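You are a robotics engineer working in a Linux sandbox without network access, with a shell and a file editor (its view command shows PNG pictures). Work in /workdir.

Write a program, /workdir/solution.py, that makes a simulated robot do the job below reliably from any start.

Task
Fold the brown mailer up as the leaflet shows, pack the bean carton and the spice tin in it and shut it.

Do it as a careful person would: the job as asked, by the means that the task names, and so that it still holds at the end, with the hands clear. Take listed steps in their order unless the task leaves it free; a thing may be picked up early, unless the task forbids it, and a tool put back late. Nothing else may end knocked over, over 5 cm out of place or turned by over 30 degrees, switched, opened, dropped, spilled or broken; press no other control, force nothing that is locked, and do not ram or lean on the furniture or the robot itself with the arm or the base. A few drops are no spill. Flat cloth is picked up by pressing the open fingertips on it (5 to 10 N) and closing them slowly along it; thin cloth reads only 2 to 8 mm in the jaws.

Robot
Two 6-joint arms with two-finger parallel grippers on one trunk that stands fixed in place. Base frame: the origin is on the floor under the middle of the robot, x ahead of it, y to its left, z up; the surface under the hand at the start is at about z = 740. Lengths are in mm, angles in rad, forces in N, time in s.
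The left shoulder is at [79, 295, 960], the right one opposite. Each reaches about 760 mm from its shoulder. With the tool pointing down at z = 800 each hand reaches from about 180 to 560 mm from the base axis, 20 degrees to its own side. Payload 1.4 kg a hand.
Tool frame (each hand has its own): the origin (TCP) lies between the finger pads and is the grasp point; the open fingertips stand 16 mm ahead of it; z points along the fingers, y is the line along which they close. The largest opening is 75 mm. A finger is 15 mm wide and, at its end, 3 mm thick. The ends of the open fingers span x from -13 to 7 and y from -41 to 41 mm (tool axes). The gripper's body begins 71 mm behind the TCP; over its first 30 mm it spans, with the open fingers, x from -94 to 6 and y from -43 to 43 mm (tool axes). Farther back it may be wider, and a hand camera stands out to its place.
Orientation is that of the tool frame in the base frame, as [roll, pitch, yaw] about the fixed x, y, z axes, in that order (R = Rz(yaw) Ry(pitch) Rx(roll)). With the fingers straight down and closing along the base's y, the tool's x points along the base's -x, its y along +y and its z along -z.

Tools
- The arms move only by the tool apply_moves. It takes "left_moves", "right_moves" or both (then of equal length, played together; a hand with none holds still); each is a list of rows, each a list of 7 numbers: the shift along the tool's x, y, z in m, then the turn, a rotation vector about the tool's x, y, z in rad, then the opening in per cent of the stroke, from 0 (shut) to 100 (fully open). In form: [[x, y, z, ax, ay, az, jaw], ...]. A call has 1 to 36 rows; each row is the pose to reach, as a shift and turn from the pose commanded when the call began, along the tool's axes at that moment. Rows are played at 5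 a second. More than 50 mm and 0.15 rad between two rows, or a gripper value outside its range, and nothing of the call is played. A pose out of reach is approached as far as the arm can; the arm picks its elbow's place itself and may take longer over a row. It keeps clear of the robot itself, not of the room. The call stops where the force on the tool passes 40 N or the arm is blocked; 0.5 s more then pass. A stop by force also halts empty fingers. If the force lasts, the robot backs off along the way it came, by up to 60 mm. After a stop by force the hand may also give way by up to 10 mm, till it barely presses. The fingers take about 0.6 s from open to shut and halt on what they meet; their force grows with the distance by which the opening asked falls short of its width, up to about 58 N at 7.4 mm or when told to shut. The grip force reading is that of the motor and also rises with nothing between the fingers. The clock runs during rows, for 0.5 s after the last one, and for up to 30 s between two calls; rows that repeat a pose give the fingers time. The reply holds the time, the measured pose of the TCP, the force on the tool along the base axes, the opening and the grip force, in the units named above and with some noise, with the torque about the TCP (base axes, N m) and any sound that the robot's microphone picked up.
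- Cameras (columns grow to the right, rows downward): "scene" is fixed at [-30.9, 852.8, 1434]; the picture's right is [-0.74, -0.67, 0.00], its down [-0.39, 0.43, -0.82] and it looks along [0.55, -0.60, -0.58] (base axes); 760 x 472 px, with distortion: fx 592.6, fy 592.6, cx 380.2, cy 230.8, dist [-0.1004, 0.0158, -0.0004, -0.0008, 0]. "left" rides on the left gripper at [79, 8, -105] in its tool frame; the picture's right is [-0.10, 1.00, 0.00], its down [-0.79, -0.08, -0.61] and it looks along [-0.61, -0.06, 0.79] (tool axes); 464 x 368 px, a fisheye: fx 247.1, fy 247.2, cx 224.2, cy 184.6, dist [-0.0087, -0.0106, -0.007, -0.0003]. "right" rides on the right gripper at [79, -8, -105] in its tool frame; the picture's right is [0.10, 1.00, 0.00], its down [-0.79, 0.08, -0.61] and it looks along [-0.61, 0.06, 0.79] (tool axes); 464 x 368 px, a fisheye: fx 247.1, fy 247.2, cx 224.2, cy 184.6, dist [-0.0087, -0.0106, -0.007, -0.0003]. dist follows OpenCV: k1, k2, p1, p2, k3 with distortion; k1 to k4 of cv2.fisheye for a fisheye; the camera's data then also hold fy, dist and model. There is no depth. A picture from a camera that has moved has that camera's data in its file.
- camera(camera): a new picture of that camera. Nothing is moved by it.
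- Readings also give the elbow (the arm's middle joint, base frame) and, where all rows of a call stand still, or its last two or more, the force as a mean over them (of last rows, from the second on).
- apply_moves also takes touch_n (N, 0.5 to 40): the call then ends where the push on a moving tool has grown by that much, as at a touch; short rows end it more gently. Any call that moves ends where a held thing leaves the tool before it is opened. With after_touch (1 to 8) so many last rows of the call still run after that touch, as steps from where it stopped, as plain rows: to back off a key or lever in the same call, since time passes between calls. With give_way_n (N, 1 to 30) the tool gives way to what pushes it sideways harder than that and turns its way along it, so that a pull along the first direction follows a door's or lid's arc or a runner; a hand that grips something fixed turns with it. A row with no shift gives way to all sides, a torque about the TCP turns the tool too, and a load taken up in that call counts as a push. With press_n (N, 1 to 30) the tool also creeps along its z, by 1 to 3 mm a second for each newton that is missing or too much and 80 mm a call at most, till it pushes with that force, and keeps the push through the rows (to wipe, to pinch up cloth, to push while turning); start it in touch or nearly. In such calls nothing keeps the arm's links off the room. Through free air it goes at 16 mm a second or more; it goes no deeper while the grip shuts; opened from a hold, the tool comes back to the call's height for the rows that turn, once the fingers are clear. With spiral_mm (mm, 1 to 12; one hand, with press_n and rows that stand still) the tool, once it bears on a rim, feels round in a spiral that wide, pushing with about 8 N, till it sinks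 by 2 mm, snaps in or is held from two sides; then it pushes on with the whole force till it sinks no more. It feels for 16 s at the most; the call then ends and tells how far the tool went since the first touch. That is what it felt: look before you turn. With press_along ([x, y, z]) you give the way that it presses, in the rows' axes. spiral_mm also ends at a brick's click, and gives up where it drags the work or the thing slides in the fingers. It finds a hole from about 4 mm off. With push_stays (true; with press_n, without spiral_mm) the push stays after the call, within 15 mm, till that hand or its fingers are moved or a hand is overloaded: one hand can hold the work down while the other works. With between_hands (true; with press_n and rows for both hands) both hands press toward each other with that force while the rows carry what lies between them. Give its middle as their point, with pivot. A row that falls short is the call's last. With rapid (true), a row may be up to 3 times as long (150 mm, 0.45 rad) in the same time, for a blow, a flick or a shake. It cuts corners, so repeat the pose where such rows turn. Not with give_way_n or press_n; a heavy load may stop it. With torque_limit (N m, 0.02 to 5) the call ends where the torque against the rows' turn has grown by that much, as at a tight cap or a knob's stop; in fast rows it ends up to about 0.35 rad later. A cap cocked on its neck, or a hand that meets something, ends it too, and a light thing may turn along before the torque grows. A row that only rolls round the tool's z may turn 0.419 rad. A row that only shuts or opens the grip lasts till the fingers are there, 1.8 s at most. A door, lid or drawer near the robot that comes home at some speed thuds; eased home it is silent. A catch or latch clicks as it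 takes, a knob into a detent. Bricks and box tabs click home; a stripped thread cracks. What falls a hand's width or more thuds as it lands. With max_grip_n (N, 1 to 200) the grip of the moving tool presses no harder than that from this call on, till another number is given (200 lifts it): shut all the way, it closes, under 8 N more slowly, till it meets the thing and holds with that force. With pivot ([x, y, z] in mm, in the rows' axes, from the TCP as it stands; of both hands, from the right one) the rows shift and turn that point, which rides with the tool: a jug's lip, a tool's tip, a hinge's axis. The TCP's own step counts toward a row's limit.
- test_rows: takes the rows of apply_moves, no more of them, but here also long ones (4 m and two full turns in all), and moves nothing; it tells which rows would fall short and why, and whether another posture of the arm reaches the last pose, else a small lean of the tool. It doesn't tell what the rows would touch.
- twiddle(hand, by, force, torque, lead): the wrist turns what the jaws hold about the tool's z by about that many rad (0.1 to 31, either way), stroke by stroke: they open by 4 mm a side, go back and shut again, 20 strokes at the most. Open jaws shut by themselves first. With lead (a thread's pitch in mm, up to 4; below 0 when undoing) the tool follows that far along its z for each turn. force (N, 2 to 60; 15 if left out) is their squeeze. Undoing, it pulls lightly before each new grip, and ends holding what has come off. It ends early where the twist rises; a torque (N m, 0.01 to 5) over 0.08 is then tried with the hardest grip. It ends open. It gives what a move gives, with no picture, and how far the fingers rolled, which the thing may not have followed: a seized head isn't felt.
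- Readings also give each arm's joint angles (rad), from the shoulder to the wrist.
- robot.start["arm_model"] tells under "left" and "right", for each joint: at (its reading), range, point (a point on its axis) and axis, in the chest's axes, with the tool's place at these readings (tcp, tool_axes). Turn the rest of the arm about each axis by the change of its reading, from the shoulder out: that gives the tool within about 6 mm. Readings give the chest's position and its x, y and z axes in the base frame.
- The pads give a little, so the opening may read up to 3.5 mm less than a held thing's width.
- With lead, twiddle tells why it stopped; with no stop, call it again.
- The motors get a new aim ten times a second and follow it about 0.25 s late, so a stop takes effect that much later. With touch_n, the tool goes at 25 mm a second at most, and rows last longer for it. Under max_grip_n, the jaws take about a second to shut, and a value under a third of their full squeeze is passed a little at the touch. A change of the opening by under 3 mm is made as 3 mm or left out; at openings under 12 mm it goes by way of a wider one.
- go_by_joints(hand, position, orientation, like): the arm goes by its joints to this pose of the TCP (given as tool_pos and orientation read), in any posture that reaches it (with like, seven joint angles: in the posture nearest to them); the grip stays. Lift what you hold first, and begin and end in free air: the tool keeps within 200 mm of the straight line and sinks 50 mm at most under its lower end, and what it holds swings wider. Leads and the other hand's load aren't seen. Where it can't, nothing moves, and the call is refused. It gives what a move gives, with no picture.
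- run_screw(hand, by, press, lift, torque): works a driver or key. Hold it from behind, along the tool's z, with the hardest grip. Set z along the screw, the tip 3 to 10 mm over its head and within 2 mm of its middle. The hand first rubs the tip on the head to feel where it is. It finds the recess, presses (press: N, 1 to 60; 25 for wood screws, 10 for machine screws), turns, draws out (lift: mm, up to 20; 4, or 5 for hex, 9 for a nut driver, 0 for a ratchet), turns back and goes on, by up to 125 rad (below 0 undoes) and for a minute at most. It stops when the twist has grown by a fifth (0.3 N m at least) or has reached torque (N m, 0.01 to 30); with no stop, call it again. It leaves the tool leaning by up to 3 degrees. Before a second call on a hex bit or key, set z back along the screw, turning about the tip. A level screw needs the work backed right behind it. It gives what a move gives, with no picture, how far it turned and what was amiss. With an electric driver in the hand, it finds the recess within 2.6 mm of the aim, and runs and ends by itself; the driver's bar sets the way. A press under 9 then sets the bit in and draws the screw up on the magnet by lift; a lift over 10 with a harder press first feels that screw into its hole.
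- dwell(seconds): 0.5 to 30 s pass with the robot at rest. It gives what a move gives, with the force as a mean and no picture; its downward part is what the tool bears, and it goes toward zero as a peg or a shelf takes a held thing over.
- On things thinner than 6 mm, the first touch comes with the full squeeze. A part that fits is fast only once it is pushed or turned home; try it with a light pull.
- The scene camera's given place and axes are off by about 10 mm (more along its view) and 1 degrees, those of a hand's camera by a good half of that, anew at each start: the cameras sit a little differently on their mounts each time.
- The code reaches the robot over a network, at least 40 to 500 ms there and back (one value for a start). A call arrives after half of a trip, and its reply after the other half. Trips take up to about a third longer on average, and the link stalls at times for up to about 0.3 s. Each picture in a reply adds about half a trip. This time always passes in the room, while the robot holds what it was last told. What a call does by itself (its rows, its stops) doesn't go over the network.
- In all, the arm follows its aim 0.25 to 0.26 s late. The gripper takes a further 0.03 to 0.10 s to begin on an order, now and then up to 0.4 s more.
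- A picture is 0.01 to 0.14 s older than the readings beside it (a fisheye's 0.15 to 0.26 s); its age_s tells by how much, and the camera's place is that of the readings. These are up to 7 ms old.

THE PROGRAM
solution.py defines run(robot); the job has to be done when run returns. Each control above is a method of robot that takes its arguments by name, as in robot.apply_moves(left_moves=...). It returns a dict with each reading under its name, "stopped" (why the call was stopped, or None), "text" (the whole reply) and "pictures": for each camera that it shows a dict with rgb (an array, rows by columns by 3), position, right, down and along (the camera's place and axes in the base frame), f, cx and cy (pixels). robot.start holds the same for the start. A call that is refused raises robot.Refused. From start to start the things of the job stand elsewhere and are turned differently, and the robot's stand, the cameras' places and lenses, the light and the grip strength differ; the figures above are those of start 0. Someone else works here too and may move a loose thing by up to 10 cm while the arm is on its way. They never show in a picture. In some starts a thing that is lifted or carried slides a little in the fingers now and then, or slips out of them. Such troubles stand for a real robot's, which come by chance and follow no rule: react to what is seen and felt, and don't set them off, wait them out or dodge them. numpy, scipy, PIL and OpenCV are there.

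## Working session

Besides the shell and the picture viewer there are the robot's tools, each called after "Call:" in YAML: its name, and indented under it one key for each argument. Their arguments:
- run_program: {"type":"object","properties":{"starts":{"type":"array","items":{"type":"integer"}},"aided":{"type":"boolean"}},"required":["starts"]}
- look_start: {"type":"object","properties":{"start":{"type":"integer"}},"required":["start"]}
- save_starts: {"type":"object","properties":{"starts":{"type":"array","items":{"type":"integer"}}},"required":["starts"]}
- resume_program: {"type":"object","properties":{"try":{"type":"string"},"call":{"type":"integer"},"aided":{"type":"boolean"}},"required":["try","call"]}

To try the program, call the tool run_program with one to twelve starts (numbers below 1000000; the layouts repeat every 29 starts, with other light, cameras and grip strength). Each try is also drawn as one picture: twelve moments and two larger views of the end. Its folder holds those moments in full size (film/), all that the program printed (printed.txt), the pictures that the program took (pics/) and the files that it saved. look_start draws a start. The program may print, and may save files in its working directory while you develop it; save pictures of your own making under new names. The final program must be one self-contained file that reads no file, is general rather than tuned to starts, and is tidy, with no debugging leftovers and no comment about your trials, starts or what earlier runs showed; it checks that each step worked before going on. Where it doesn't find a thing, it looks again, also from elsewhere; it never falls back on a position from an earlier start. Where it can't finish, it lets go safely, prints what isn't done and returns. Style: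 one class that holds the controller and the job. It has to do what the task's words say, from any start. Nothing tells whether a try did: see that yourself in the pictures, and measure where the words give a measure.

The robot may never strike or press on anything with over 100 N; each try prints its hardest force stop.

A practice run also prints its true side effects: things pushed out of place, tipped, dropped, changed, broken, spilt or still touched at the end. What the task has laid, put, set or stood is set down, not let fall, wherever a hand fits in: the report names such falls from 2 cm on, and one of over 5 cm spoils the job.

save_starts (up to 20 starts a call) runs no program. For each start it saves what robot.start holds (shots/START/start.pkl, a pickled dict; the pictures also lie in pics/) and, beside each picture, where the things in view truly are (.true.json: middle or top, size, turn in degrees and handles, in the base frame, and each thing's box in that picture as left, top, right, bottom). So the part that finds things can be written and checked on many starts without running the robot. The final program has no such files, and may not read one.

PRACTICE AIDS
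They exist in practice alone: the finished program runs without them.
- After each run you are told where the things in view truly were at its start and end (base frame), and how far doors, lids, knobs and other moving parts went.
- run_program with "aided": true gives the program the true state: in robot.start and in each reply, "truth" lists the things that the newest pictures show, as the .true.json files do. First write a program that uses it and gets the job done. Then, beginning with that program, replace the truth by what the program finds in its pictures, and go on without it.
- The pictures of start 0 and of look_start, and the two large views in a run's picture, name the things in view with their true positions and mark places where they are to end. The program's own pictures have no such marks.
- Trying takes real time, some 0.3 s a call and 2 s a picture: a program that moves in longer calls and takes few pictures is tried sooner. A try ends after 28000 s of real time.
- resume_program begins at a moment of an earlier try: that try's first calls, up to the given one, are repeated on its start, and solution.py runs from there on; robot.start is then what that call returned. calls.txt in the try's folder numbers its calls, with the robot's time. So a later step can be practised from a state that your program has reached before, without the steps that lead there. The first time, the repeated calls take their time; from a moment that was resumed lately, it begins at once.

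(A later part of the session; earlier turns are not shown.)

```bash
cd /workdir; cat src/45_plan* src/50_job*
```

```text
    # ---- Making room

    def crowding(self, frames, points, margin=20):
        """How much the points come too near to the furniture as they ride through the frames."""
        return np.mean([max(0, margin - least(self.room, apply(frame, points))) for frame in frames])

    def route(self, start, goal, points):
        """Poses from the start to the goal, bowed aside as far as the furniture asks."""
        frames = between(start, goal)
        shares = np.sin(np.linspace(0, np.pi, len(frames)))
        routes = [[nudged(frame, *bow * share, 0) for frame, share in zip(frames, shares)] for bow in BOWS]
        costs = [self.crowding(route, points) + norm(bow) / 50 for route, bow in zip(routes, BOWS)]
        return routes[np.argmin(costs)]

    def choose_places(self):
        """Choose the station for the long walls, with the lid to one side, and the bench for the rest."""
        def station(side, shift):
            return flat_pose(STATION, shift - 40 * side, -90 - 90 * side)

        def cost(choice):
            side, shift = choice
            goal = station(*choice)
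            return (self.crowding([goal], MAILER.points) + abs(shift) / 7
                    + abs(wrap(yaw_of(goal) - yaw_of(self.box))) / 3 - 8 * side)

        choice = min(product((1, -1), range(-90, 91, 15)), key=cost)
        self.side, self.station = choice[0], station(*choice)
        reach = sampled(SIDE_ROOM + mirrored(SIDE_ROOM))
        self.bench = nudged(BENCH, *min(
            product((0, -5), range(-90, 91, 30), (-3, 0, 3)), key=lambda change:
            self.crowding([nudged(BENCH, *change)], reach, 10) + norm(change * vec(.3, .1, .5))))

    def clear_way(self):
        """Move the items to where neither the mailer nor the hands will sweep."""
        walls = placed(MAILER, list(panel_frames({**self.folds, 'front': 80, 'back': 80}).values()))
        swept = (covered(self.route(self.box, self.station, MAILER.points), [hull(MAILER.points)])
                 | covered(self.route(self.station, self.bench, walls), [hull(walls)])
                 | covered([self.station], [WALL_ROOM * vec(self.side, 1)])
                 | covered([self.bench], [SIDE_ROOM + mirrored(SIDE_ROOM)]))
        free = np.minimum(depth_in(swept == 0) - depth_in(swept), self.table + 10)
        for item in ITEMS:
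            self.find(item)
            if least(free, apply(self.places[item], sampled(footprint(item)))) < 22:
                self.park(item, free)

    def park(self, item, free):
        """Move the item to a near spot that lies deep in the free field and suits the hand."""
        grip = self.pick(item, (12, 22, 0, 35, -12, -24))
        place, rim = self.places[item], sampled(footprint(item), 15)
        changes = np.array(list(product(*[range(-300, 301, 20)] * 2, range(-90, 91, 30))))
        costs = [norm(change * vec(.06, .06, .03)) - min(40, least(free, apply(nudged(place, *change), rim)))
                 for change in changes]
        spots = (nudged(place, *changes[index]) for index in np.argsort(costs))
        spot = next((spot for spot in spots if self.handles(item, spot, grip)
                     and self.handles(item, spot, aim(0, item.tilt), aim(180, item.tilt))), place)
        self.set_down(item, spot, grip)

    def plan_slide(self, frames):
        """Both hands' ways from two spots on the blank, through as many of the frames as can be."""
        def strain(tracks):
            reaches = [norm((track - self.arms[hand].points[0])[:, :2], axis=1)
                       for hand, track in zip(HANDS, tracks)]
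            return np.abs(np.array(reaches) - 380).max() - norm(tracks[0][0] - tracks[1][0]) / 3

        for count in sorted({max(2, round(share * len(frames))) for share in (1, .7, .5, .3)})[::-1]:
            tracks = [np.array([apply(frame, spot) for frame in frames[:count]]) for spot in SPOTS]
            tracks = [track for track in tracks
                      if track[:, 0].min() > self.edge + 15 and least(self.room, track) > 60]
            for pair in sorted(permutations(tracks, 2), key=strain):
                if norm(pair[0][0] - pair[1][0]) > 170 and (pair[0] - pair[1])[:, 1].min() > 70:
                    ways = {hand: self.leaning(hand, track) for hand, track in zip(HANDS, pair)}
                    if all(ways.values()) and min(map(self.apart, *ways.values())) > 20:
                        return frames[count - 1], ways
        raise Snag('the fingers find no hold on the blank')

    def leaning(self, hand, track):
        """Ways along the track, with the fingers as steep as the reach allows, or None."""
        reach = norm((track - self.arms[hand].points[0])[:, :2], axis=1)
        for azimuth in (35, 15, 55, 75):
            ways = [Way(aim(azimuth if hand == 'right' else -azimuth, tilt), tip, np.zeros(3), 0)
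                    for tip, tilt in zip(track, np.interp(reach, [440, 570], [9, 30]))]
            if all(self.reaches(hand, way) for way in
                   (shifted(ways[0], 60 * UP), shifted(ways[-1], 60 * UP), ways[-1], *ways[::3])):
                return ways

    def apart(self, *ways):
        """How near the arms come to each other with the hands at these ways."""
        (left, sizes), (right, radii) = (balls(self.arms[hand], inverse(self.arms[hand], way), 0)
                                         for hand, way in zip(HANDS, ways))
        return (cdist(left, right) - sizes[:, None] - radii).min()

    # ---- Moving the blank

    def slide(self, goal, push=13):
        """Drag the blank toward the goal under two fingertips, which go farther as they slip on it."""
        beyond = nudged(goal, *.17 * (goal - self.box)[:2, 3], .17 * wrap(yaw_of(goal) - yaw_of(self.box)))
        end, ways = self.plan_slide(self.route(self.box, beyond, MAILER.points))
        for hand in HANDS:
            first = ways[hand][0]
            self.jump(hand, shifted(first, 50 * UP))
            self.land(hand, first)
            self.play({hand: [first._replace(force=-push * UP)]})
            ways[hand] = [b._replace(force=push * (.45 * (b.tip - a.tip) / max(norm(b.tip - a.tip), 2) - UP))
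                          for a, b in zip(ways[hand], ways[hand][1:])]
        for first in range(0, len(ways['left']), 4):
            self.play({hand: ways[hand][first:first + 4] for hand in HANDS}, step=8, hold=1)
            for hand in HANDS:
                height = apply(self.tool_pose(hand), TIP)[2] - TABLE - 3 + .07 * push
                self.arms[hand].shift = self.arms[hand].shift - np.clip(height, -1.5, 1.5) * UP
        self.box = nudged(end, *.2 * (self.box - end)[:2, 3], .2 * wrap(yaw_of(self.box) - yaw_of(end)))
        for hand in HANDS:
            self.let_up(hand, 60)

    # ---- Folding

    def pry(self, axes, edge, inward, hinge, push, lift, upto, follow=0):
        """Raise a panel that lies flat by the friction of a fingertip pushed against its edge."""
        edge, inward, hinge = vec(*edge, 0), vec(*inward, 0), vec(*hinge, 0)
        before = edge - 10 * inward
        self.jump(self.worker, self.way(axes, before + 25 * UP, gap=0))
        self.land(self.worker, self.way(axes, before))
        height = 2
        for inset in (-10, -4, 3, 5):
            self.work(self.way(axes, edge + inset * inward + height * UP), step=5, hold=1)
            height += .7 * (1.3 - self.tip(self.worker)[2])
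        self.work(*[self.way(axes, edge + 3 * inward - UP, share * push * inward - 3 * UP)
                    for share in (0, 0, .33, .67, 1)], hold=1)
        ways = []
        for angle in range(0, upto + 1, 2):
            swing = hinged(hinge, np.cross(UP, inward), angle)
            point = apply(swing, edge + .5 * UP)
            force = swing[:3, :3] @ (push * inward + lift * min(1, angle / 18) * UP)
            turned = spin(follow * unspin(swing[:3, :3])) @ axes
            ways.append(self.way(turned, point + 3 * inward, force))
        self.work(*ways)
        self.work(self.way(turned, point - 8 * inward + 5 * UP),
                  self.way(turned, before + (point[2] + 5) * UP), step=20)

    def on_wall(self, end, angle, reach=58, depth=None, force=1):
        """A way with the fingertips at the outer face of the back (end 1) or the front wall."""
        c, s = cos_sin(angle)
        outward, inward = vec(0, end * c, s), vec(0, -end * s, c)
        depth = np.interp(angle, [70, 130], [4.5, 2]) if depth is None else depth
        tip = vec(28 * (end < 0), end * 61.7, 1.5) + reach * outward - depth * inward
        if end > 0:
            axes = across(np.interp(angle, [12, 25, 50, 70, 136, 155], [62, 66, 66, 58, 44, 28]),
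                          np.interp(angle, [65, 110], [22, 12]))
        else:
            axes = across(np.interp(angle, [60, 136], [-55, -46]), 15)
        load = np.interp(angle, [105, 132, 144], [300, 500, 900] if end > 0 else [300, 300, 650])
        drag = np.interp(angle, [128, OVER, 152], [0, .45, .15]) * (end > 0)
        return self.way(axes, np.maximum(tip, (-np.inf, -np.inf, 2)),
                        force * load / reach * (inward - drag * outward), 0)

    def wall_angle(self, end):
        """The angle of a wall, as told by the fingertips that press on it."""
        _, y, z = self.tip(self.worker) - vec(0, end * 61.7, 1.5)
        return np.degrees(np.arctan2(z, end * y) - np.arcsin(2 / np.hypot(y, z)))

    def raise_wall(self, end):
        """Get behind a wall that stands off the table, and push it well past upright."""
        rest = self.folds[WALLS[end]]
        start = min(70, rest)
        behind = self.on_wall(end, max(0, start - 12), 95, 12, 0)
        self.jump(self.worker, shifted(behind, 25 * UP * (end < 0)))
        self.work(behind, self.on_wall(end, start, 58, 14, 0), step=15)
        for angles in np.array_split(np.linspace(start, OVER, 16), 4):
            self.work(*[self.on_wall(end, a, force=np.interp(a, [rest, 125], [.2, 1])) for a in angles], hold=1)

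    def crease_wall(self, end, target=153):
        """Press a raised wall down to the target, so that it will spring back to upright."""
        angle = OVER
        for _ in range(8):
            short = target - self.wall_angle(end)
            if short < 1.5 or norm(self.read_force(self.worker)) > 26:
                break
            angles = angle + np.linspace(0, min(5, short + 1), 4)[1:]
            self.work(*[self.on_wall(end, a) for a in angles], hold=1)
            angle = angles[-1]
        self.folds[WALLS[end]] = min(86, .647 * (self.wall_angle(end) - 18))
        self.work(self.on_wall(end, OVER), step=6)

    def release_wall(self, end):
        self.work(*[self.on_wall(end, a, force=np.interp(a, [90, 150], [0, .8])) for a in range(130, 80, -10)],
                  self.on_wall(end, 70, 70, 25, 0))

    def bend_front(self, target):
        """Reach under the lid and tip the floor up, so that the pinned front wall takes a set."""
        def lifting(angle, force=0):
            swing = hinged(vec(0, -61.6, 1.5), (1, 0, 0), angle)
            return self.way(across(62, 22), apply(swing, (0, 116, -2)), force * swing[:3, 2])

        self.work(*[self.way(across(lean, 22), (0, y, z)) for lean, y, z in UNDER_LID], step=15)
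        for angles in np.array_split(np.arange(5, target + 1, 5), 4):
            self.work(*[lifting(a, 2) for a in angles], hold=1)
        self.work(*[lifting(a) for a in range(target, 4, -10)])

    def carry(self, goal):
        """Slide the half-folded mailer to the goal by its front wall."""
        c, s = cos_sin(self.folds['front'])
        grip, axes = vec(25, -61.6 - 42 * c, 42 * s), across(0, 15)
        self.jump(self.worker, self.way(axes, grip + 70 * UP, gap=36))
        self.work(self.way(axes, grip), hold=1)
        self.work(self.way(axes, grip, gap=0), hold=3, max_grip_n=20)
        self.settle(self.worker)
        arm = self.arms[self.worker]
        held = inv(self.box) @ pose(arm.way.axes, arm.way.tip + arm.shift + 3 * UP)
        points = placed(MAILER, list(panel_frames(self.folds).values()))
        poses = [frame @ held for frame in self.route(self.box, goal, points)]
        ways = [Way(frame[:3, :3], frame[:3, 3], np.zeros(3), 0) for frame in poses]
        self.work(*ways, hold=2)
        self.box = goal
        self.work(ways[-1]._replace(tip=ways[-1].tip - 3 * UP, gap=36), hold=3, max_grip_n=200)
        self.let_up(self.worker, 70)

    def fold_ear(self, end, target):
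        """Sweep the front (end -1) or the back ear in and past square, low over the floor."""
        axes = aim(135, 47) @ rz(106) if end > 0 else aim(160, 52) @ rz(76)

        def behind(angle):
            c, s = cos_sin(angle)
            return self.way(axes, (100 + 44 * c + 5 * s, end * (64 - 44 * s + 6 * c), 16))

        self.jump(self.worker, self.way(axes, (195, end * 114, 45), gap=0))
        self.work(self.way(axes, (180, end * 114, 15)), self.way(axes, (128, end * 114, 15)))
        self.work(*[behind(a) for a in [*range(-50, target, 20), target]], step=12, hold=1)
        self.work(behind(110), self.way(axes, (130, end * 10, 25)), self.way(axes, (205, end * 10, 70)))

    def roll_side(self):
        """Raise a side wall, roll its inner wall over the ears and pinch the two together."""
        def finger(x, z, lean, force=(0, 0, 0), gap=0):
            return self.way(along(lean, 25), vec(x, -8, z) + ry(lean) @ (gap / 2, 0, 0), force, gap)

        def on_outer(angle):
            c, s = cos_sin(angle)
            reach, depth = np.interp(angle, [30, 70], [118, 110]), np.interp(angle, [20, 45], [12, 3])
            return finger(103.3 + reach * c + depth * s, max(3, 1.5 + reach * s - depth * c), 58,
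                          2.2 * vec(-s, 0, c), np.interp(angle, [45, 90], [0, 58]))

        def on_inner(angle):
            c, s = cos_sin(angle)
            reach = np.interp(angle, [40, 80], [42, 26])
            x, z = 103.3 - reach * s + 3 * c, 69.5 + reach * c + 3 * s
            return finger(x, z, min(58, np.degrees(np.arctan2(z - 55, 111 - x))),
                          np.interp(angle, [70, 110], [210, 150]) / reach * vec(-c * (c > 0), 0, -s),
                          min(58, np.hypot(z - 55, 111 - x)))

        self.jump(self.worker, finger(262, 30, 45))
        self.work(finger(262, 6, 58), finger(222, 4, 58))
        self.work(*[on_outer(a) for a in range(10, 91, 10)], step=15)
        self.work(*[on_inner(a) for a in range(10, 71, 15)], step=12)
        self.work(*[on_inner(a) for a in range(80, 111, 10)], step=12)
        self.work(finger(68, 40, 0, -3 * UP, 43), finger(76, 24, 0, -3 * UP, 36), step=8, hold=1)
        self.work(finger(76, 24, 0, gap=36)._replace(gap=0), hold=4, max_grip_n=25)
        self.work(self.way(along(0, 25), (100, -8, 24)), hold=2)
        self.work(self.way(along(0, 25), (100, -8, 24), gap=17), hold=2, max_grip_n=200)

    def press_tabs(self, side):
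        """From astride a rolled wall, press on its top with the palm till both tabs have clicked."""
        axes, y, z = along(0, 46), 28, 21
        self.work(self.way(axes, (100, y, 26)), step=8)
        self.work(self.way(axes, (100, y, 24), gap=10), hold=5)
        for _ in range(14):
            _, drag, push = self.box[:3, :3].T @ self.read_force(self.worker)
            if push > (18 if self.tabs[side] > 1 else 34):
                break
            y, z = y + np.clip(.6 * drag, -5, 2) * (push > 6), z - np.interp(push, [6, 30], [3.5, 1.5])
            self.work(self.way(axes, (100, y, z)), step=3, hold=1)
        self.work(self.way(axes, (100, y, z + 8)), self.way(axes, (100, 28, 22)), step=5)
        self.work(self.way(axes, (100, 28, 22), gap=36), hold=2)
        self.work(self.way(along(0, 25), (100, -8, 110)))
```

```bash
cd /workdir; cat src/60_close* src/70_steps*
```

```text
    # ---- Packing

    def holding(self, item, place, grip):
        """The way of the open hand round the item, with its lower fingertip on the table."""
        return Way(place[:3, :3] @ grip, place[:3, 3] + abs(grip[2, 1]) * STROKE / 2 * UP, np.zeros(3), STROKE)

    def handles(self, item, place, *grips):
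        """Whether the hand can take the item from the place with one of the grips."""
        return any(all(self.reaches(item.hand, shifted(self.holding(item, place, grip), height * UP))
                       for height in (0, 70)) for grip in grips)

    def choose_grip(self, item, tilts):
        """Tool axes in the item's frame with which the hand can take it across its width, or None."""
        grips = (rz(flip) @ rx(lean) @ aim(0, tilt)
                 for lean, tilt, flip in product((0, 8, -8), tilts, (0, 180)))
        return next((grip for grip in grips if self.handles(item, self.places[item], grip)), None)

    def find(self, item):
        """Look for the item if its place is not known."""
        for hand in (item.hand, *HANDS):
            if self.places[item] is None:
                self.places[item] = self.locate(item, self.look_around(hand, SURVEY[:2] + SURVEY[-1:]))
        if self.places[item] is None:
            raise Snag(f'the {item.name} is not to be seen')

    def holds(self, item):
        return abs(self.read_gap(item.hand) - item.size[1]) < 7

    def pick(self, item, tilts):
        """Take the item with the fingers at one of the tilts; gives the grip."""
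        hand = item.hand
        for _ in range(8):
            self.find(item)
            place, grip = self.places[item], self.choose_grip(item, tilts)
            if grip is None:
                raise Snag(f'the {item.name} is out of reach')
            above = shifted(self.holding(item, place, grip), 60 * UP)
            self.jump(hand, above)
            self.play({hand: [above]}, hold=2, max_grip_n=200)
            seen = self.places[item] = self.locate(item, [self.view(hand)])
            if seen is None:
                continue
            if (seen[:3, 0] @ place[:3, 0]) < 0:
                seen = self.places[item] = nudged(seen, 0, 0, 180)
            if norm(seen[:3, 3] - place[:3, 3]) > 15 or abs(wrap(yaw_of(seen) - yaw_of(place))) > 8:
                continue
            way = self.holding(item, seen, grip)
            self.play({hand: [shifted(way, 35 * UP)]})
            self.land(hand, way)
            self.play({hand: [shifted(way, 3 * UP)]})
            self.play({hand: [shifted(way, 3 * UP)._replace(gap=0)]}, hold=4, max_grip_n=item.squeeze)
            self.play({hand: [shifted(way, 25 * UP)._replace(gap=0)]}, step=8)
            if self.holds(item):
                return grip
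            self.play({hand: [shifted(way, 3 * UP), shifted(way, 60 * UP)]}, max_grip_n=200)
        raise Snag(f'the {item.name} cannot be picked up')

    def make_sure(self, item):
        if not self.holds(item):
            self.places[item] = None
            raise Snag(f'the {item.name} has slipped from the fingers')

    def set_down(self, item, spot, grip):
        way = self.holding(item, spot, grip)
        self.play({item.hand: [shifted(way, 25 * UP)._replace(gap=0)]})
        self.make_sure(item)
        self.play({item.hand: [shifted(way, 4 * UP)._replace(gap=0)]}, step=6, hold=1)
        self.play({item.hand: [shifted(way, 4 * UP)]}, hold=3, max_grip_n=200)
        self.play({item.hand: [shifted(way, 70 * UP)]})
        self.places[item] = spot

    def stow(self, item):
        """Set the item that its hand holds down on the mailer's floor."""
        self.assign(item.hand)
        x, y, yaw = item.berth
        axes = rz(yaw) @ rx(item.lean) @ aim(0, item.tilt)
        low = 6 + item.size[1] / 2 * cos_sin(abs(item.lean))[1]
        self.jump(item.hand, self.way(axes, (np.sign(x) * 200, -30, 130)), 60)
        self.make_sure(item)
        self.view(item.hand)
        above = [self.way(axes, tip) for tip in
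                 (vec(.8 * x, -36, 125), vec(.85 * x, -12, 90), vec(.95 * x, y - 10, 40))]
        self.work(*above, self.way(axes, (x, y, low + 5)), step=15)
        self.make_sure(item)
        self.work(self.way(axes, (x, y, 10)), step=4, hold=1)
        self.work(self.way(axes, (x, y, 10), gap=item.size[1] + 8), hold=3, max_grip_n=200)
        self.work(*above[::-1], step=15)

    # ---- Shutting

    def outside(self, flap, angle, gap, push=1, off=3.5):
        """A way with the front finger's tip at the outer face of a wing or of the tuck."""
        upright = max(0, cos_sin(angle)[0])
        lean = flap.lean * push * upright
        frame = panel_frames({**self.folds, 'lid': self.folds['lid'] + lean, flap.name: angle})[flap.name]
        lid = rx(90 + max(3, self.folds['lid']) + 9 * upright)
        spot = vec(*flap.spot, -off) - (0, np.interp(angle, [24, 60, 100, 130], [0, 1, 1, .4]) * flap.inset, 0)
        return self.way(lid @ in_plane(np.interp(angle, [60, 130], flap.slants)),
                        apply(frame, spot) - lid[:, 2] * gap / 2,
                        flap.push * push * (frame[:3, 2] - .7 * (flap is WING) * upright * frame[:3, 0]), gap)

    def pinching(self, flap, angle):
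        """A way with one fingertip on the flap, and the other one behind the lid."""
        frames = panel_frames({**self.folds, flap.name: angle})
        x, y, height = apply(inv(frames['lid']) @ frames[flap.name], (*flap.spot, 0))
        return self.way(frames['lid'][:3, :3] @ in_plane(flap.slants[1]),
                        apply(frames['lid'], (x, y, height / 2)), gap=height + 3)

    def fold_flap(self, flap, target):
        """Sweep a flap of the lid in with one finger, then pinch it toward the lid with both."""
        def sweeping(angle, push, off=3.5):
            return self.outside(flap, angle, np.interp(angle, [30, 80], [0, 62]), push, off)

        rest = max(0, self.folds[('wing', self.mirror[0]) if flap is WING else flap.name])
        clear = sweeping(min(rest, 60), 0, 25 - min(rest, 60) / 5)
        self.jump(self.worker, shifted(clear, -50 * clear.axes[:, 2]))
        self.work(clear)
        angles = np.r_[min(rest, 96):121:12]
        for pair in np.array_split(angles, (len(angles) + 1) // 2):
            self.work(*[sweeping(a, np.clip((a - rest) / (18 + 2 * rest), 0, 1)) for a in pair], step=10, hold=1)
        for angle in np.linspace(130, target, 3):
            self.work(self.pinching(flap, angle), step=5, hold=2)

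    def leave_flap(self, flap):
        clear = self.outside(flap, 60, 62, 0, 12)
        self.work(self.outside(flap, 125, 56, .5), hold=2, max_grip_n=200)
        self.work(self.outside(flap, 95, 62, 0), clear, step=12)
        self.work(shifted(clear, -70 * clear.axes[:, 2]))

    def on_wing(self, lid, x=74, y=203, slant=74):
        """A way with the helping hand astride the lid, or the flat wing at its own side."""
        frame = panel_frames({**self.folds, 'lid': lid})['lid']
        axes = frame[:3, :3] if x < 100 else rx(90 + max(3, lid))
        return self.way(axes @ in_plane(-slant) @ rz(180), apply(frame, (-x, y, 0)), gap=50)

    def to_lid(self):
        return [self.on_wing(self.folds['lid'], *spot) for spot in ((180, 260, 50), (140, 230, 55), ())]

    def clamp_lid(self):
        ways = self.to_lid()
        self.jump(self.helper, ways[0])
        self.help(*ways, hold=1)
        self.help(ways[-1]._replace(gap=0), hold=3, max_grip_n=50)
        if not 1 < self.read_gap(self.helper) < 8:
            raise Snag('the fingers have missed the lid')
        self.pinned = .1

    def unclamp_lid(self):
        ways, self.pinned = self.to_lid(), None
        self.help(ways[-1]._replace(gap=0))
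        self.help(ways[-1], hold=2, max_grip_n=200)
        self.help(*ways[::-1])

    def bend_lid(self, target, rest=6):
        """Bend the clamped lid forward, bearing down through it so that the box stays."""
        def bearing(lid):
            force = rx(90 + lid) @ vec(0, -9, np.interp(lid, [rest, target], [0, 3]))
            return self.on_wing(lid)._replace(gap=0, force=self.box[:3, :3] @ force)

        self.help(*map(bearing, np.linspace(self.folds['lid'], target, 8)), step=8, hold=2)
        self.help(*map(bearing, np.linspace(target, rest, 6)), step=8)
        self.folds['lid'] = rest

    def spreading(self, angle, back=0, push=0):
        """A way with the inner finger at the inner face of the wing's free edge."""
        frames = panel_frames({**self.folds, WING.name: angle})
        axes = aim(120, 68)
        edge = apply(frames[WING.name], (149, 188, 1.5))
        outward = unit(axes[:, 1] * axes[0, 1])
        return self.way(axes, edge + (20 - back) * axes[:, 2] + 25 * outward, push * outward, 50)

    def spread_wings(self, target):
        """Bend both wings outward at once, so that they come to rest square."""
        def both(*poses):
            ways = {}
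            for hand, side in zip(HANDS, (-1, 1)):
                self.assign(hand, side)
                ways[hand] = [self.spreading(*p) for p in poses]
            return ways

        for hand, ways in both((45, 60)).items():
            self.jump(hand, ways[0])
        self.play(both((45, 60), (112, 38), (112, 0)), hold=1)
        for angle in (100, 94, target):
            self.play(both((angle, 0, .5)), step=6, hold=2)
        self.play(both((100, 0), (100, 38), (45, 60)), step=12)
        self.folds.update({('wing', side): 92 for side in SIDES})

    def cornering(self, lid, tuck, reach=36, ease=0):
        """A way with one fingertip on the tuck and the other one on the lid's back."""
        frames = panel_frames({**self.folds, 'back': 90, 'lid': lid, 'tuck': tuck})
        axes = rx(90 + .35 * max(lid, 10)) @ in_plane(np.interp(lid, [10, 60], [45, 25]))
        front, closing = apply(frames['tuck'], (0, 249.3 + reach, -2.5)), axes[:, 1]
        gap = ease + (apply(inv(frames['lid']), front)[2] + 1.5) / (closing @ frames['lid'][:3, 2])
        return self.way(axes, front - closing * gap / 2, gap=gap)

    def on_lid(self, lid, push=2):
        """A way with the open hand's rear fingertip on the lid, near its front edge."""
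        axes = rx(110) @ in_plane(25)
        frame = panel_frames({**self.folds, 'back': 90, 'lid': lid})['lid']
        return self.way(axes, apply(frame, (0, 212, -2)) + axes[:, 1] * 35, -push * UP, 70)

    def shut_lid(self):
        """Bend the tuck in between two fingertips, lead it behind the front wall, press the lid home."""
        lid, tuck = self.folds['lid'], self.folds['tuck']
        first = self.cornering(lid, tuck, ease=25)
        self.jump(self.worker, shifted(first, 25 * UP))
        self.work(first, step=15)
        for share in (.33, .67, 1):
            self.work(self.cornering(lid + share * (30 - lid), tuck + share * (126 - tuck), ease=25 - 25 * share),
                      step=8, hold=1)
        for angle in (38, 46, 52, 58, 63, 68):
            self.work(self.cornering(angle, 126), step=8, hold=1)
        for angle in (70, 76, 82, 86, 90, 92):
            self.work(self.on_lid(angle), step=6, hold=1)
        self.work(self.on_lid(85, 0), step=4, hold=2)
        self.work(self.on_lid(60, 0), hold=5)

    # ---- The steps of the leaflet

    def off(self, goal):
        """How far the mailer is from the goal, counting a degree as 3 mm."""
        return max(norm(goal[:3, 3] - self.box[:3, 3]), 3 * abs(wrap(yaw_of(goal) - yaw_of(self.box))))

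    def laid_out(self):
        return self.off(self.station) < 18 and self.box[0, 3] > STATION - 8

    def lay_out(self):
        """Turn the blank so that its lid points to one hand and its front wall to the other."""
        self.clear_way()
        self.slide(self.station)

    def start_lid(self):
        self.assign(HANDS[self.side > 0], self.side)
        self.pin(PIN, 0, 35, 18)
        self.pry(across(0), (0, 310.5), (0, -1), (0, 61.7), 7, 1.6, 38, .7)
        self.folds['lid'] = 6
        self.unpin()

    def start_walls(self):
        """Bend the stiff creases of both long walls for the first time."""
        self.assign(HANDS[self.side > 0], self.side)
        flat = self.folds['front'] < 10
        self.pin(PIN, 0, -74 if flat else 35, 16)
        ways = [self.way(across(lean, 22), (0, y, z), gap=0) for lean, y, z in UNDER_LID]
        self.jump(self.worker, ways[0])
        self.work(*ways, step=15)
        if flat:
            self.bend_front(55)
            self.unpin(65)
            self.help(self.way(PIN, (0, 25, 68)))
            self.pinned = self.bear_down(self.helper, self.way(PIN, (0, 35, 3)), 18)
        self.work(*[self.on_wall(1, a, force=np.interp(a, [12, 25], [0, 1]))
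                    for a in range(14, 75, 6)], hold=2)
        self.folds.update(front=18, back=32, lid=20)
        self.work(self.on_wall(1, 20, 85, force=0), self.on_wall(1, 15, 150, force=0))
        self.unpin()

    def fold_back_wall(self):
        """Bend the back wall far over; the pin makes way for the lid while the wall is held down."""
        self.assign(HANDS[self.side > 0], self.side)
        self.pin(PIN, 0, -40, 17)
        self.raise_wall(1)
        push, self.pinned = self.pinned, None
        retreat = [self.way(PIN, (0, y, z)) for y, z in ((-42, 3), (-54, 14), (-98, 14))]
        self.help(*retreat, step=12)
        self.crease_wall(1)
        self.help(*retreat[::-1], retreat[0]._replace(force=-push * UP), step=12)
        self.pinned = push
        self.release_wall(1)
        self.folds['lid'] = 0
        self.unpin(45)

    def fold_front_wall(self):
        self.assign(HANDS[self.side < 0], self.side)
        self.pin(across(0, 22), 50, 20, 16)
        self.raise_wall(-1)
        self.crease_wall(-1)
        self.release_wall(-1)
        self.unpin(20)

    def move_box(self, hand, side, goal):
        self.assign(hand, side)
        self.stand_by(self.helper)
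        self.carry(goal)

    def take_side(self, side):
        """Put the working hand over a side wall and hold the floor down with the other one."""
        self.assign(HANDS[side > 0], side)
        self.pin(along(-10, 27), -37, -8, 20)

    def fold_ears(self, side):
        self.take_side(side)
        for end, name in ((1, 'back ear'), (-1, 'front ear')):
            if self.folds[name, side] < 75:
                self.fold_ear(end, 170 if end > 0 else 155)
                self.folds[name, side] = 84
        self.unpin(20)

    def start_side_wall(self, side):
        self.take_side(side)
        self.pry(along(0, 25), (242, -8), (-1, 0), (103.3, 0), 7, 1.8, 40)
        self.folds['outer', side] = 5
        self.unpin(20)

    def rolled(self, side):
        return self.folds['outer', side] > 80 and sum(map(self.folds.get, side_wall(side))) > 250

    def fold_side_wall(self, side):
        self.take_side(side)
        if self.rolled(side):
            self.jump(self.worker, self.way(along(0, 25), (100, -8, 110), gap=36))
            self.work(self.way(along(0, 25), (100, -8, 26)))
        else:
            self.roll_side()
        self.folds.update(dict.fromkeys(side_wall(side), 90), front=89, back=89)
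        self.press_tabs(side)
        self.unpin(20)

    def pack(self, item):
        if self.choose_grip(item, [item.tilt]) is None:
            around = grown(covered([self.box], [PANELS['floor'][3]]), 110)
            self.park(item, np.minimum(depth_in(around == 0) - depth_in(around), self.table + 10))
        self.stand_by(HANDS[item.hand == 'left'])
        grip = self.pick(item, [item.tilt])
        origin, self.places[item] = self.places[item], None
        try:
            self.play({item.hand: [shifted(self.holding(item, origin, grip), 70 * UP)._replace(gap=0)]})
            self.stow(item)
        except Snag:
            if self.holds(item):
                self.settle(item.hand)
                self.let_up(item.hand, 60)
                self.jump(item.hand, shifted(self.holding(item, origin, grip), 70 * UP)._replace(gap=0), 60)
                self.set_down(item, origin, grip)
            raise
        self.places[item] = self.box @ pose(rz(item.berth[2]), (*item.berth[:2], 3))
        self.packed.add(item)

    def stand_lid_up(self):
        self.assign('left', -1)
        self.clamp_lid()
        self.bend_lid(38)
        self.unclamp_lid()

    def fold_flaps(self):
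        """Fold the left wing, and hold the lid by it while the right wing and the tuck are folded."""
        self.assign('left', -1)
        clamp = self.folds['wing', -1] < 60 and self.folds['tuck'] < 45
        if clamp:
            self.clamp_lid()
        self.fold_flap(WING, 160)
        self.work(self.pinching(CLAMP, 158), step=8)
        self.work(self.pinching(CLAMP, 170)._replace(gap=0), hold=4, max_grip_n=45)
        if self.read_gap('left') < 3.5:
            raise Snag('the fingers have lost the wing')
        self.folds['wing', -1] = 160
        if clamp:
            self.unclamp_lid()
        self.assign('right')
        self.pinned = .1
        for flap, target, rest in ((WING, 162, 100), (TUCK, 140, 78)):
            if self.folds[flap.name] < rest - 13:
                self.fold_flap(flap, target)
                self.leave_flap(flap)
                self.folds[flap.name] = rest
        self.pinned = None
        self.stand_by('right')
        self.assign('left', -1)
        self.leave_flap(WING)
        self.folds['wing', -1] = 100

    def shut(self):
        self.stand_by('left')
        self.assign('right')
        self.shut_lid()
        self.folds.update(lid=88, tuck=90)

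    def steps(self):
        """The steps, each with whether it is done, what does it and the hinges that it bends."""
        folds = self.folds
        wings = [('wing', side) for side in SIDES]
        sided = any(folds['outer', side] > 45 for side in SIDES)
        upright = {wall: sided or folds[wall] > (
            68 if self.off(self.station) > 100 else 84 - 4 * self.tries[f'raise the {wall} wall'])
            for wall in WALLS.values()}
        started = all(upright.values()) or (folds['front'] > 9 and folds['back'] > 19) or folds['back'] > 60
        lifted = started or self.height('tuck') > 14
        closed = folds['lid'] > 60
        steps = [
            Step('lay the blank out', lifted or self.laid_out(), self.lay_out, []),
            Step('lift the lid', lifted, self.start_lid, ['lid']),
            Step('start the long walls', started, self.start_walls, ['front', 'back', 'lid']),
            Step('raise the back wall', upright['back'], self.fold_back_wall, ['back', 'lid']),
            Step('raise the front wall', upright['front'], self.fold_front_wall, ['front']),
            Step('turn the mailer', sided or self.off(self.bench) < 18,
                 partial(self.move_box, HANDS[self.side > 0], self.side, self.bench), [])]
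        for side in SIDES:
            ears = [('front ear', side), ('back ear', side)]
            steps.append(Step(f'fold the {HANDS[side > 0]} ears in',
                              self.tabs[side] or min(map(folds.get, ears)) > 68,
                              partial(self.fold_ears, side), ears))
        for side in SIDES[::-1]:
            name = f'roll the {HANDS[side > 0]} wall in'
            steps += [Step(f'lift the {HANDS[side > 0]} wall',
                           self.rolled(side) or self.height(('inner', side)) > 7,
                           partial(self.start_side_wall, side), side_wall(side)),
                      Step(name, self.rolled(side) and self.tabs[side] + self.tries[name] > 2,
                           partial(self.fold_side_wall, side), side_wall(side))]
        steps.append(Step('set the box straight', closed or self.off(BERTH) < (35 if self.packed else 16),
                          partial(self.move_box, 'right', 1, BERTH), []))
        steps += [Step(f'pack the {item.name}', item in self.packed, partial(self.pack, item), [])
                  for item in ITEMS]
        return steps + [
            Step('stand the lid up', folds['lid'] > 0 or folds['wing', 1] > 20, self.stand_lid_up, ['lid']),
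            Step('fold the flaps of the lid', closed or folds['tuck'] > 65 and min(map(folds.get, wings)) > 80,
                 self.fold_flaps, ['lid', 'tuck', *wings]),
            Step('set the wings square', closed or max(map(folds.get, wings)) < 96,
                 partial(self.spread_wings, 89), wings),
            Step('shut the lid', folds['lid'] > 84, self.shut, ['lid'])]

    def attempt(self, act, *arguments):
        """Try something; if it goes wrong, say so and get the hands free."""
        try:
            act(*arguments)
        except (Snag, self.robot.Refused) as snag:
            print(f'Trouble: {snag}')
            self.withdraw()
            return False
        return True

    def advance(self, step):
        """Do the step, and look at what has come of it."""
        self.tries[step.name] += 1
        self.attempt(step.act)
        return any(self.attempt(self.inspect, *step.hinges) for _ in range(3))

    def undone(self):
        return [step for step in self.steps() if not step.done]

    def run(self):
        if not any(self.attempt(self.survey) for _ in range(2)):
            print('Nothing is done: the blank has not been found.')
            return
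        while self.undone():
            step = self.undone()[0]
            if self.tries[step.name] >= TRIES or not self.advance(step):
                print('Not done: ' + ', '.join(step.name for step in self.undone()) + '.')
                break
        for hand in HANDS:
            self.attempt(self.stand_by, hand)


def run(robot):
    Packer(robot).run()
```

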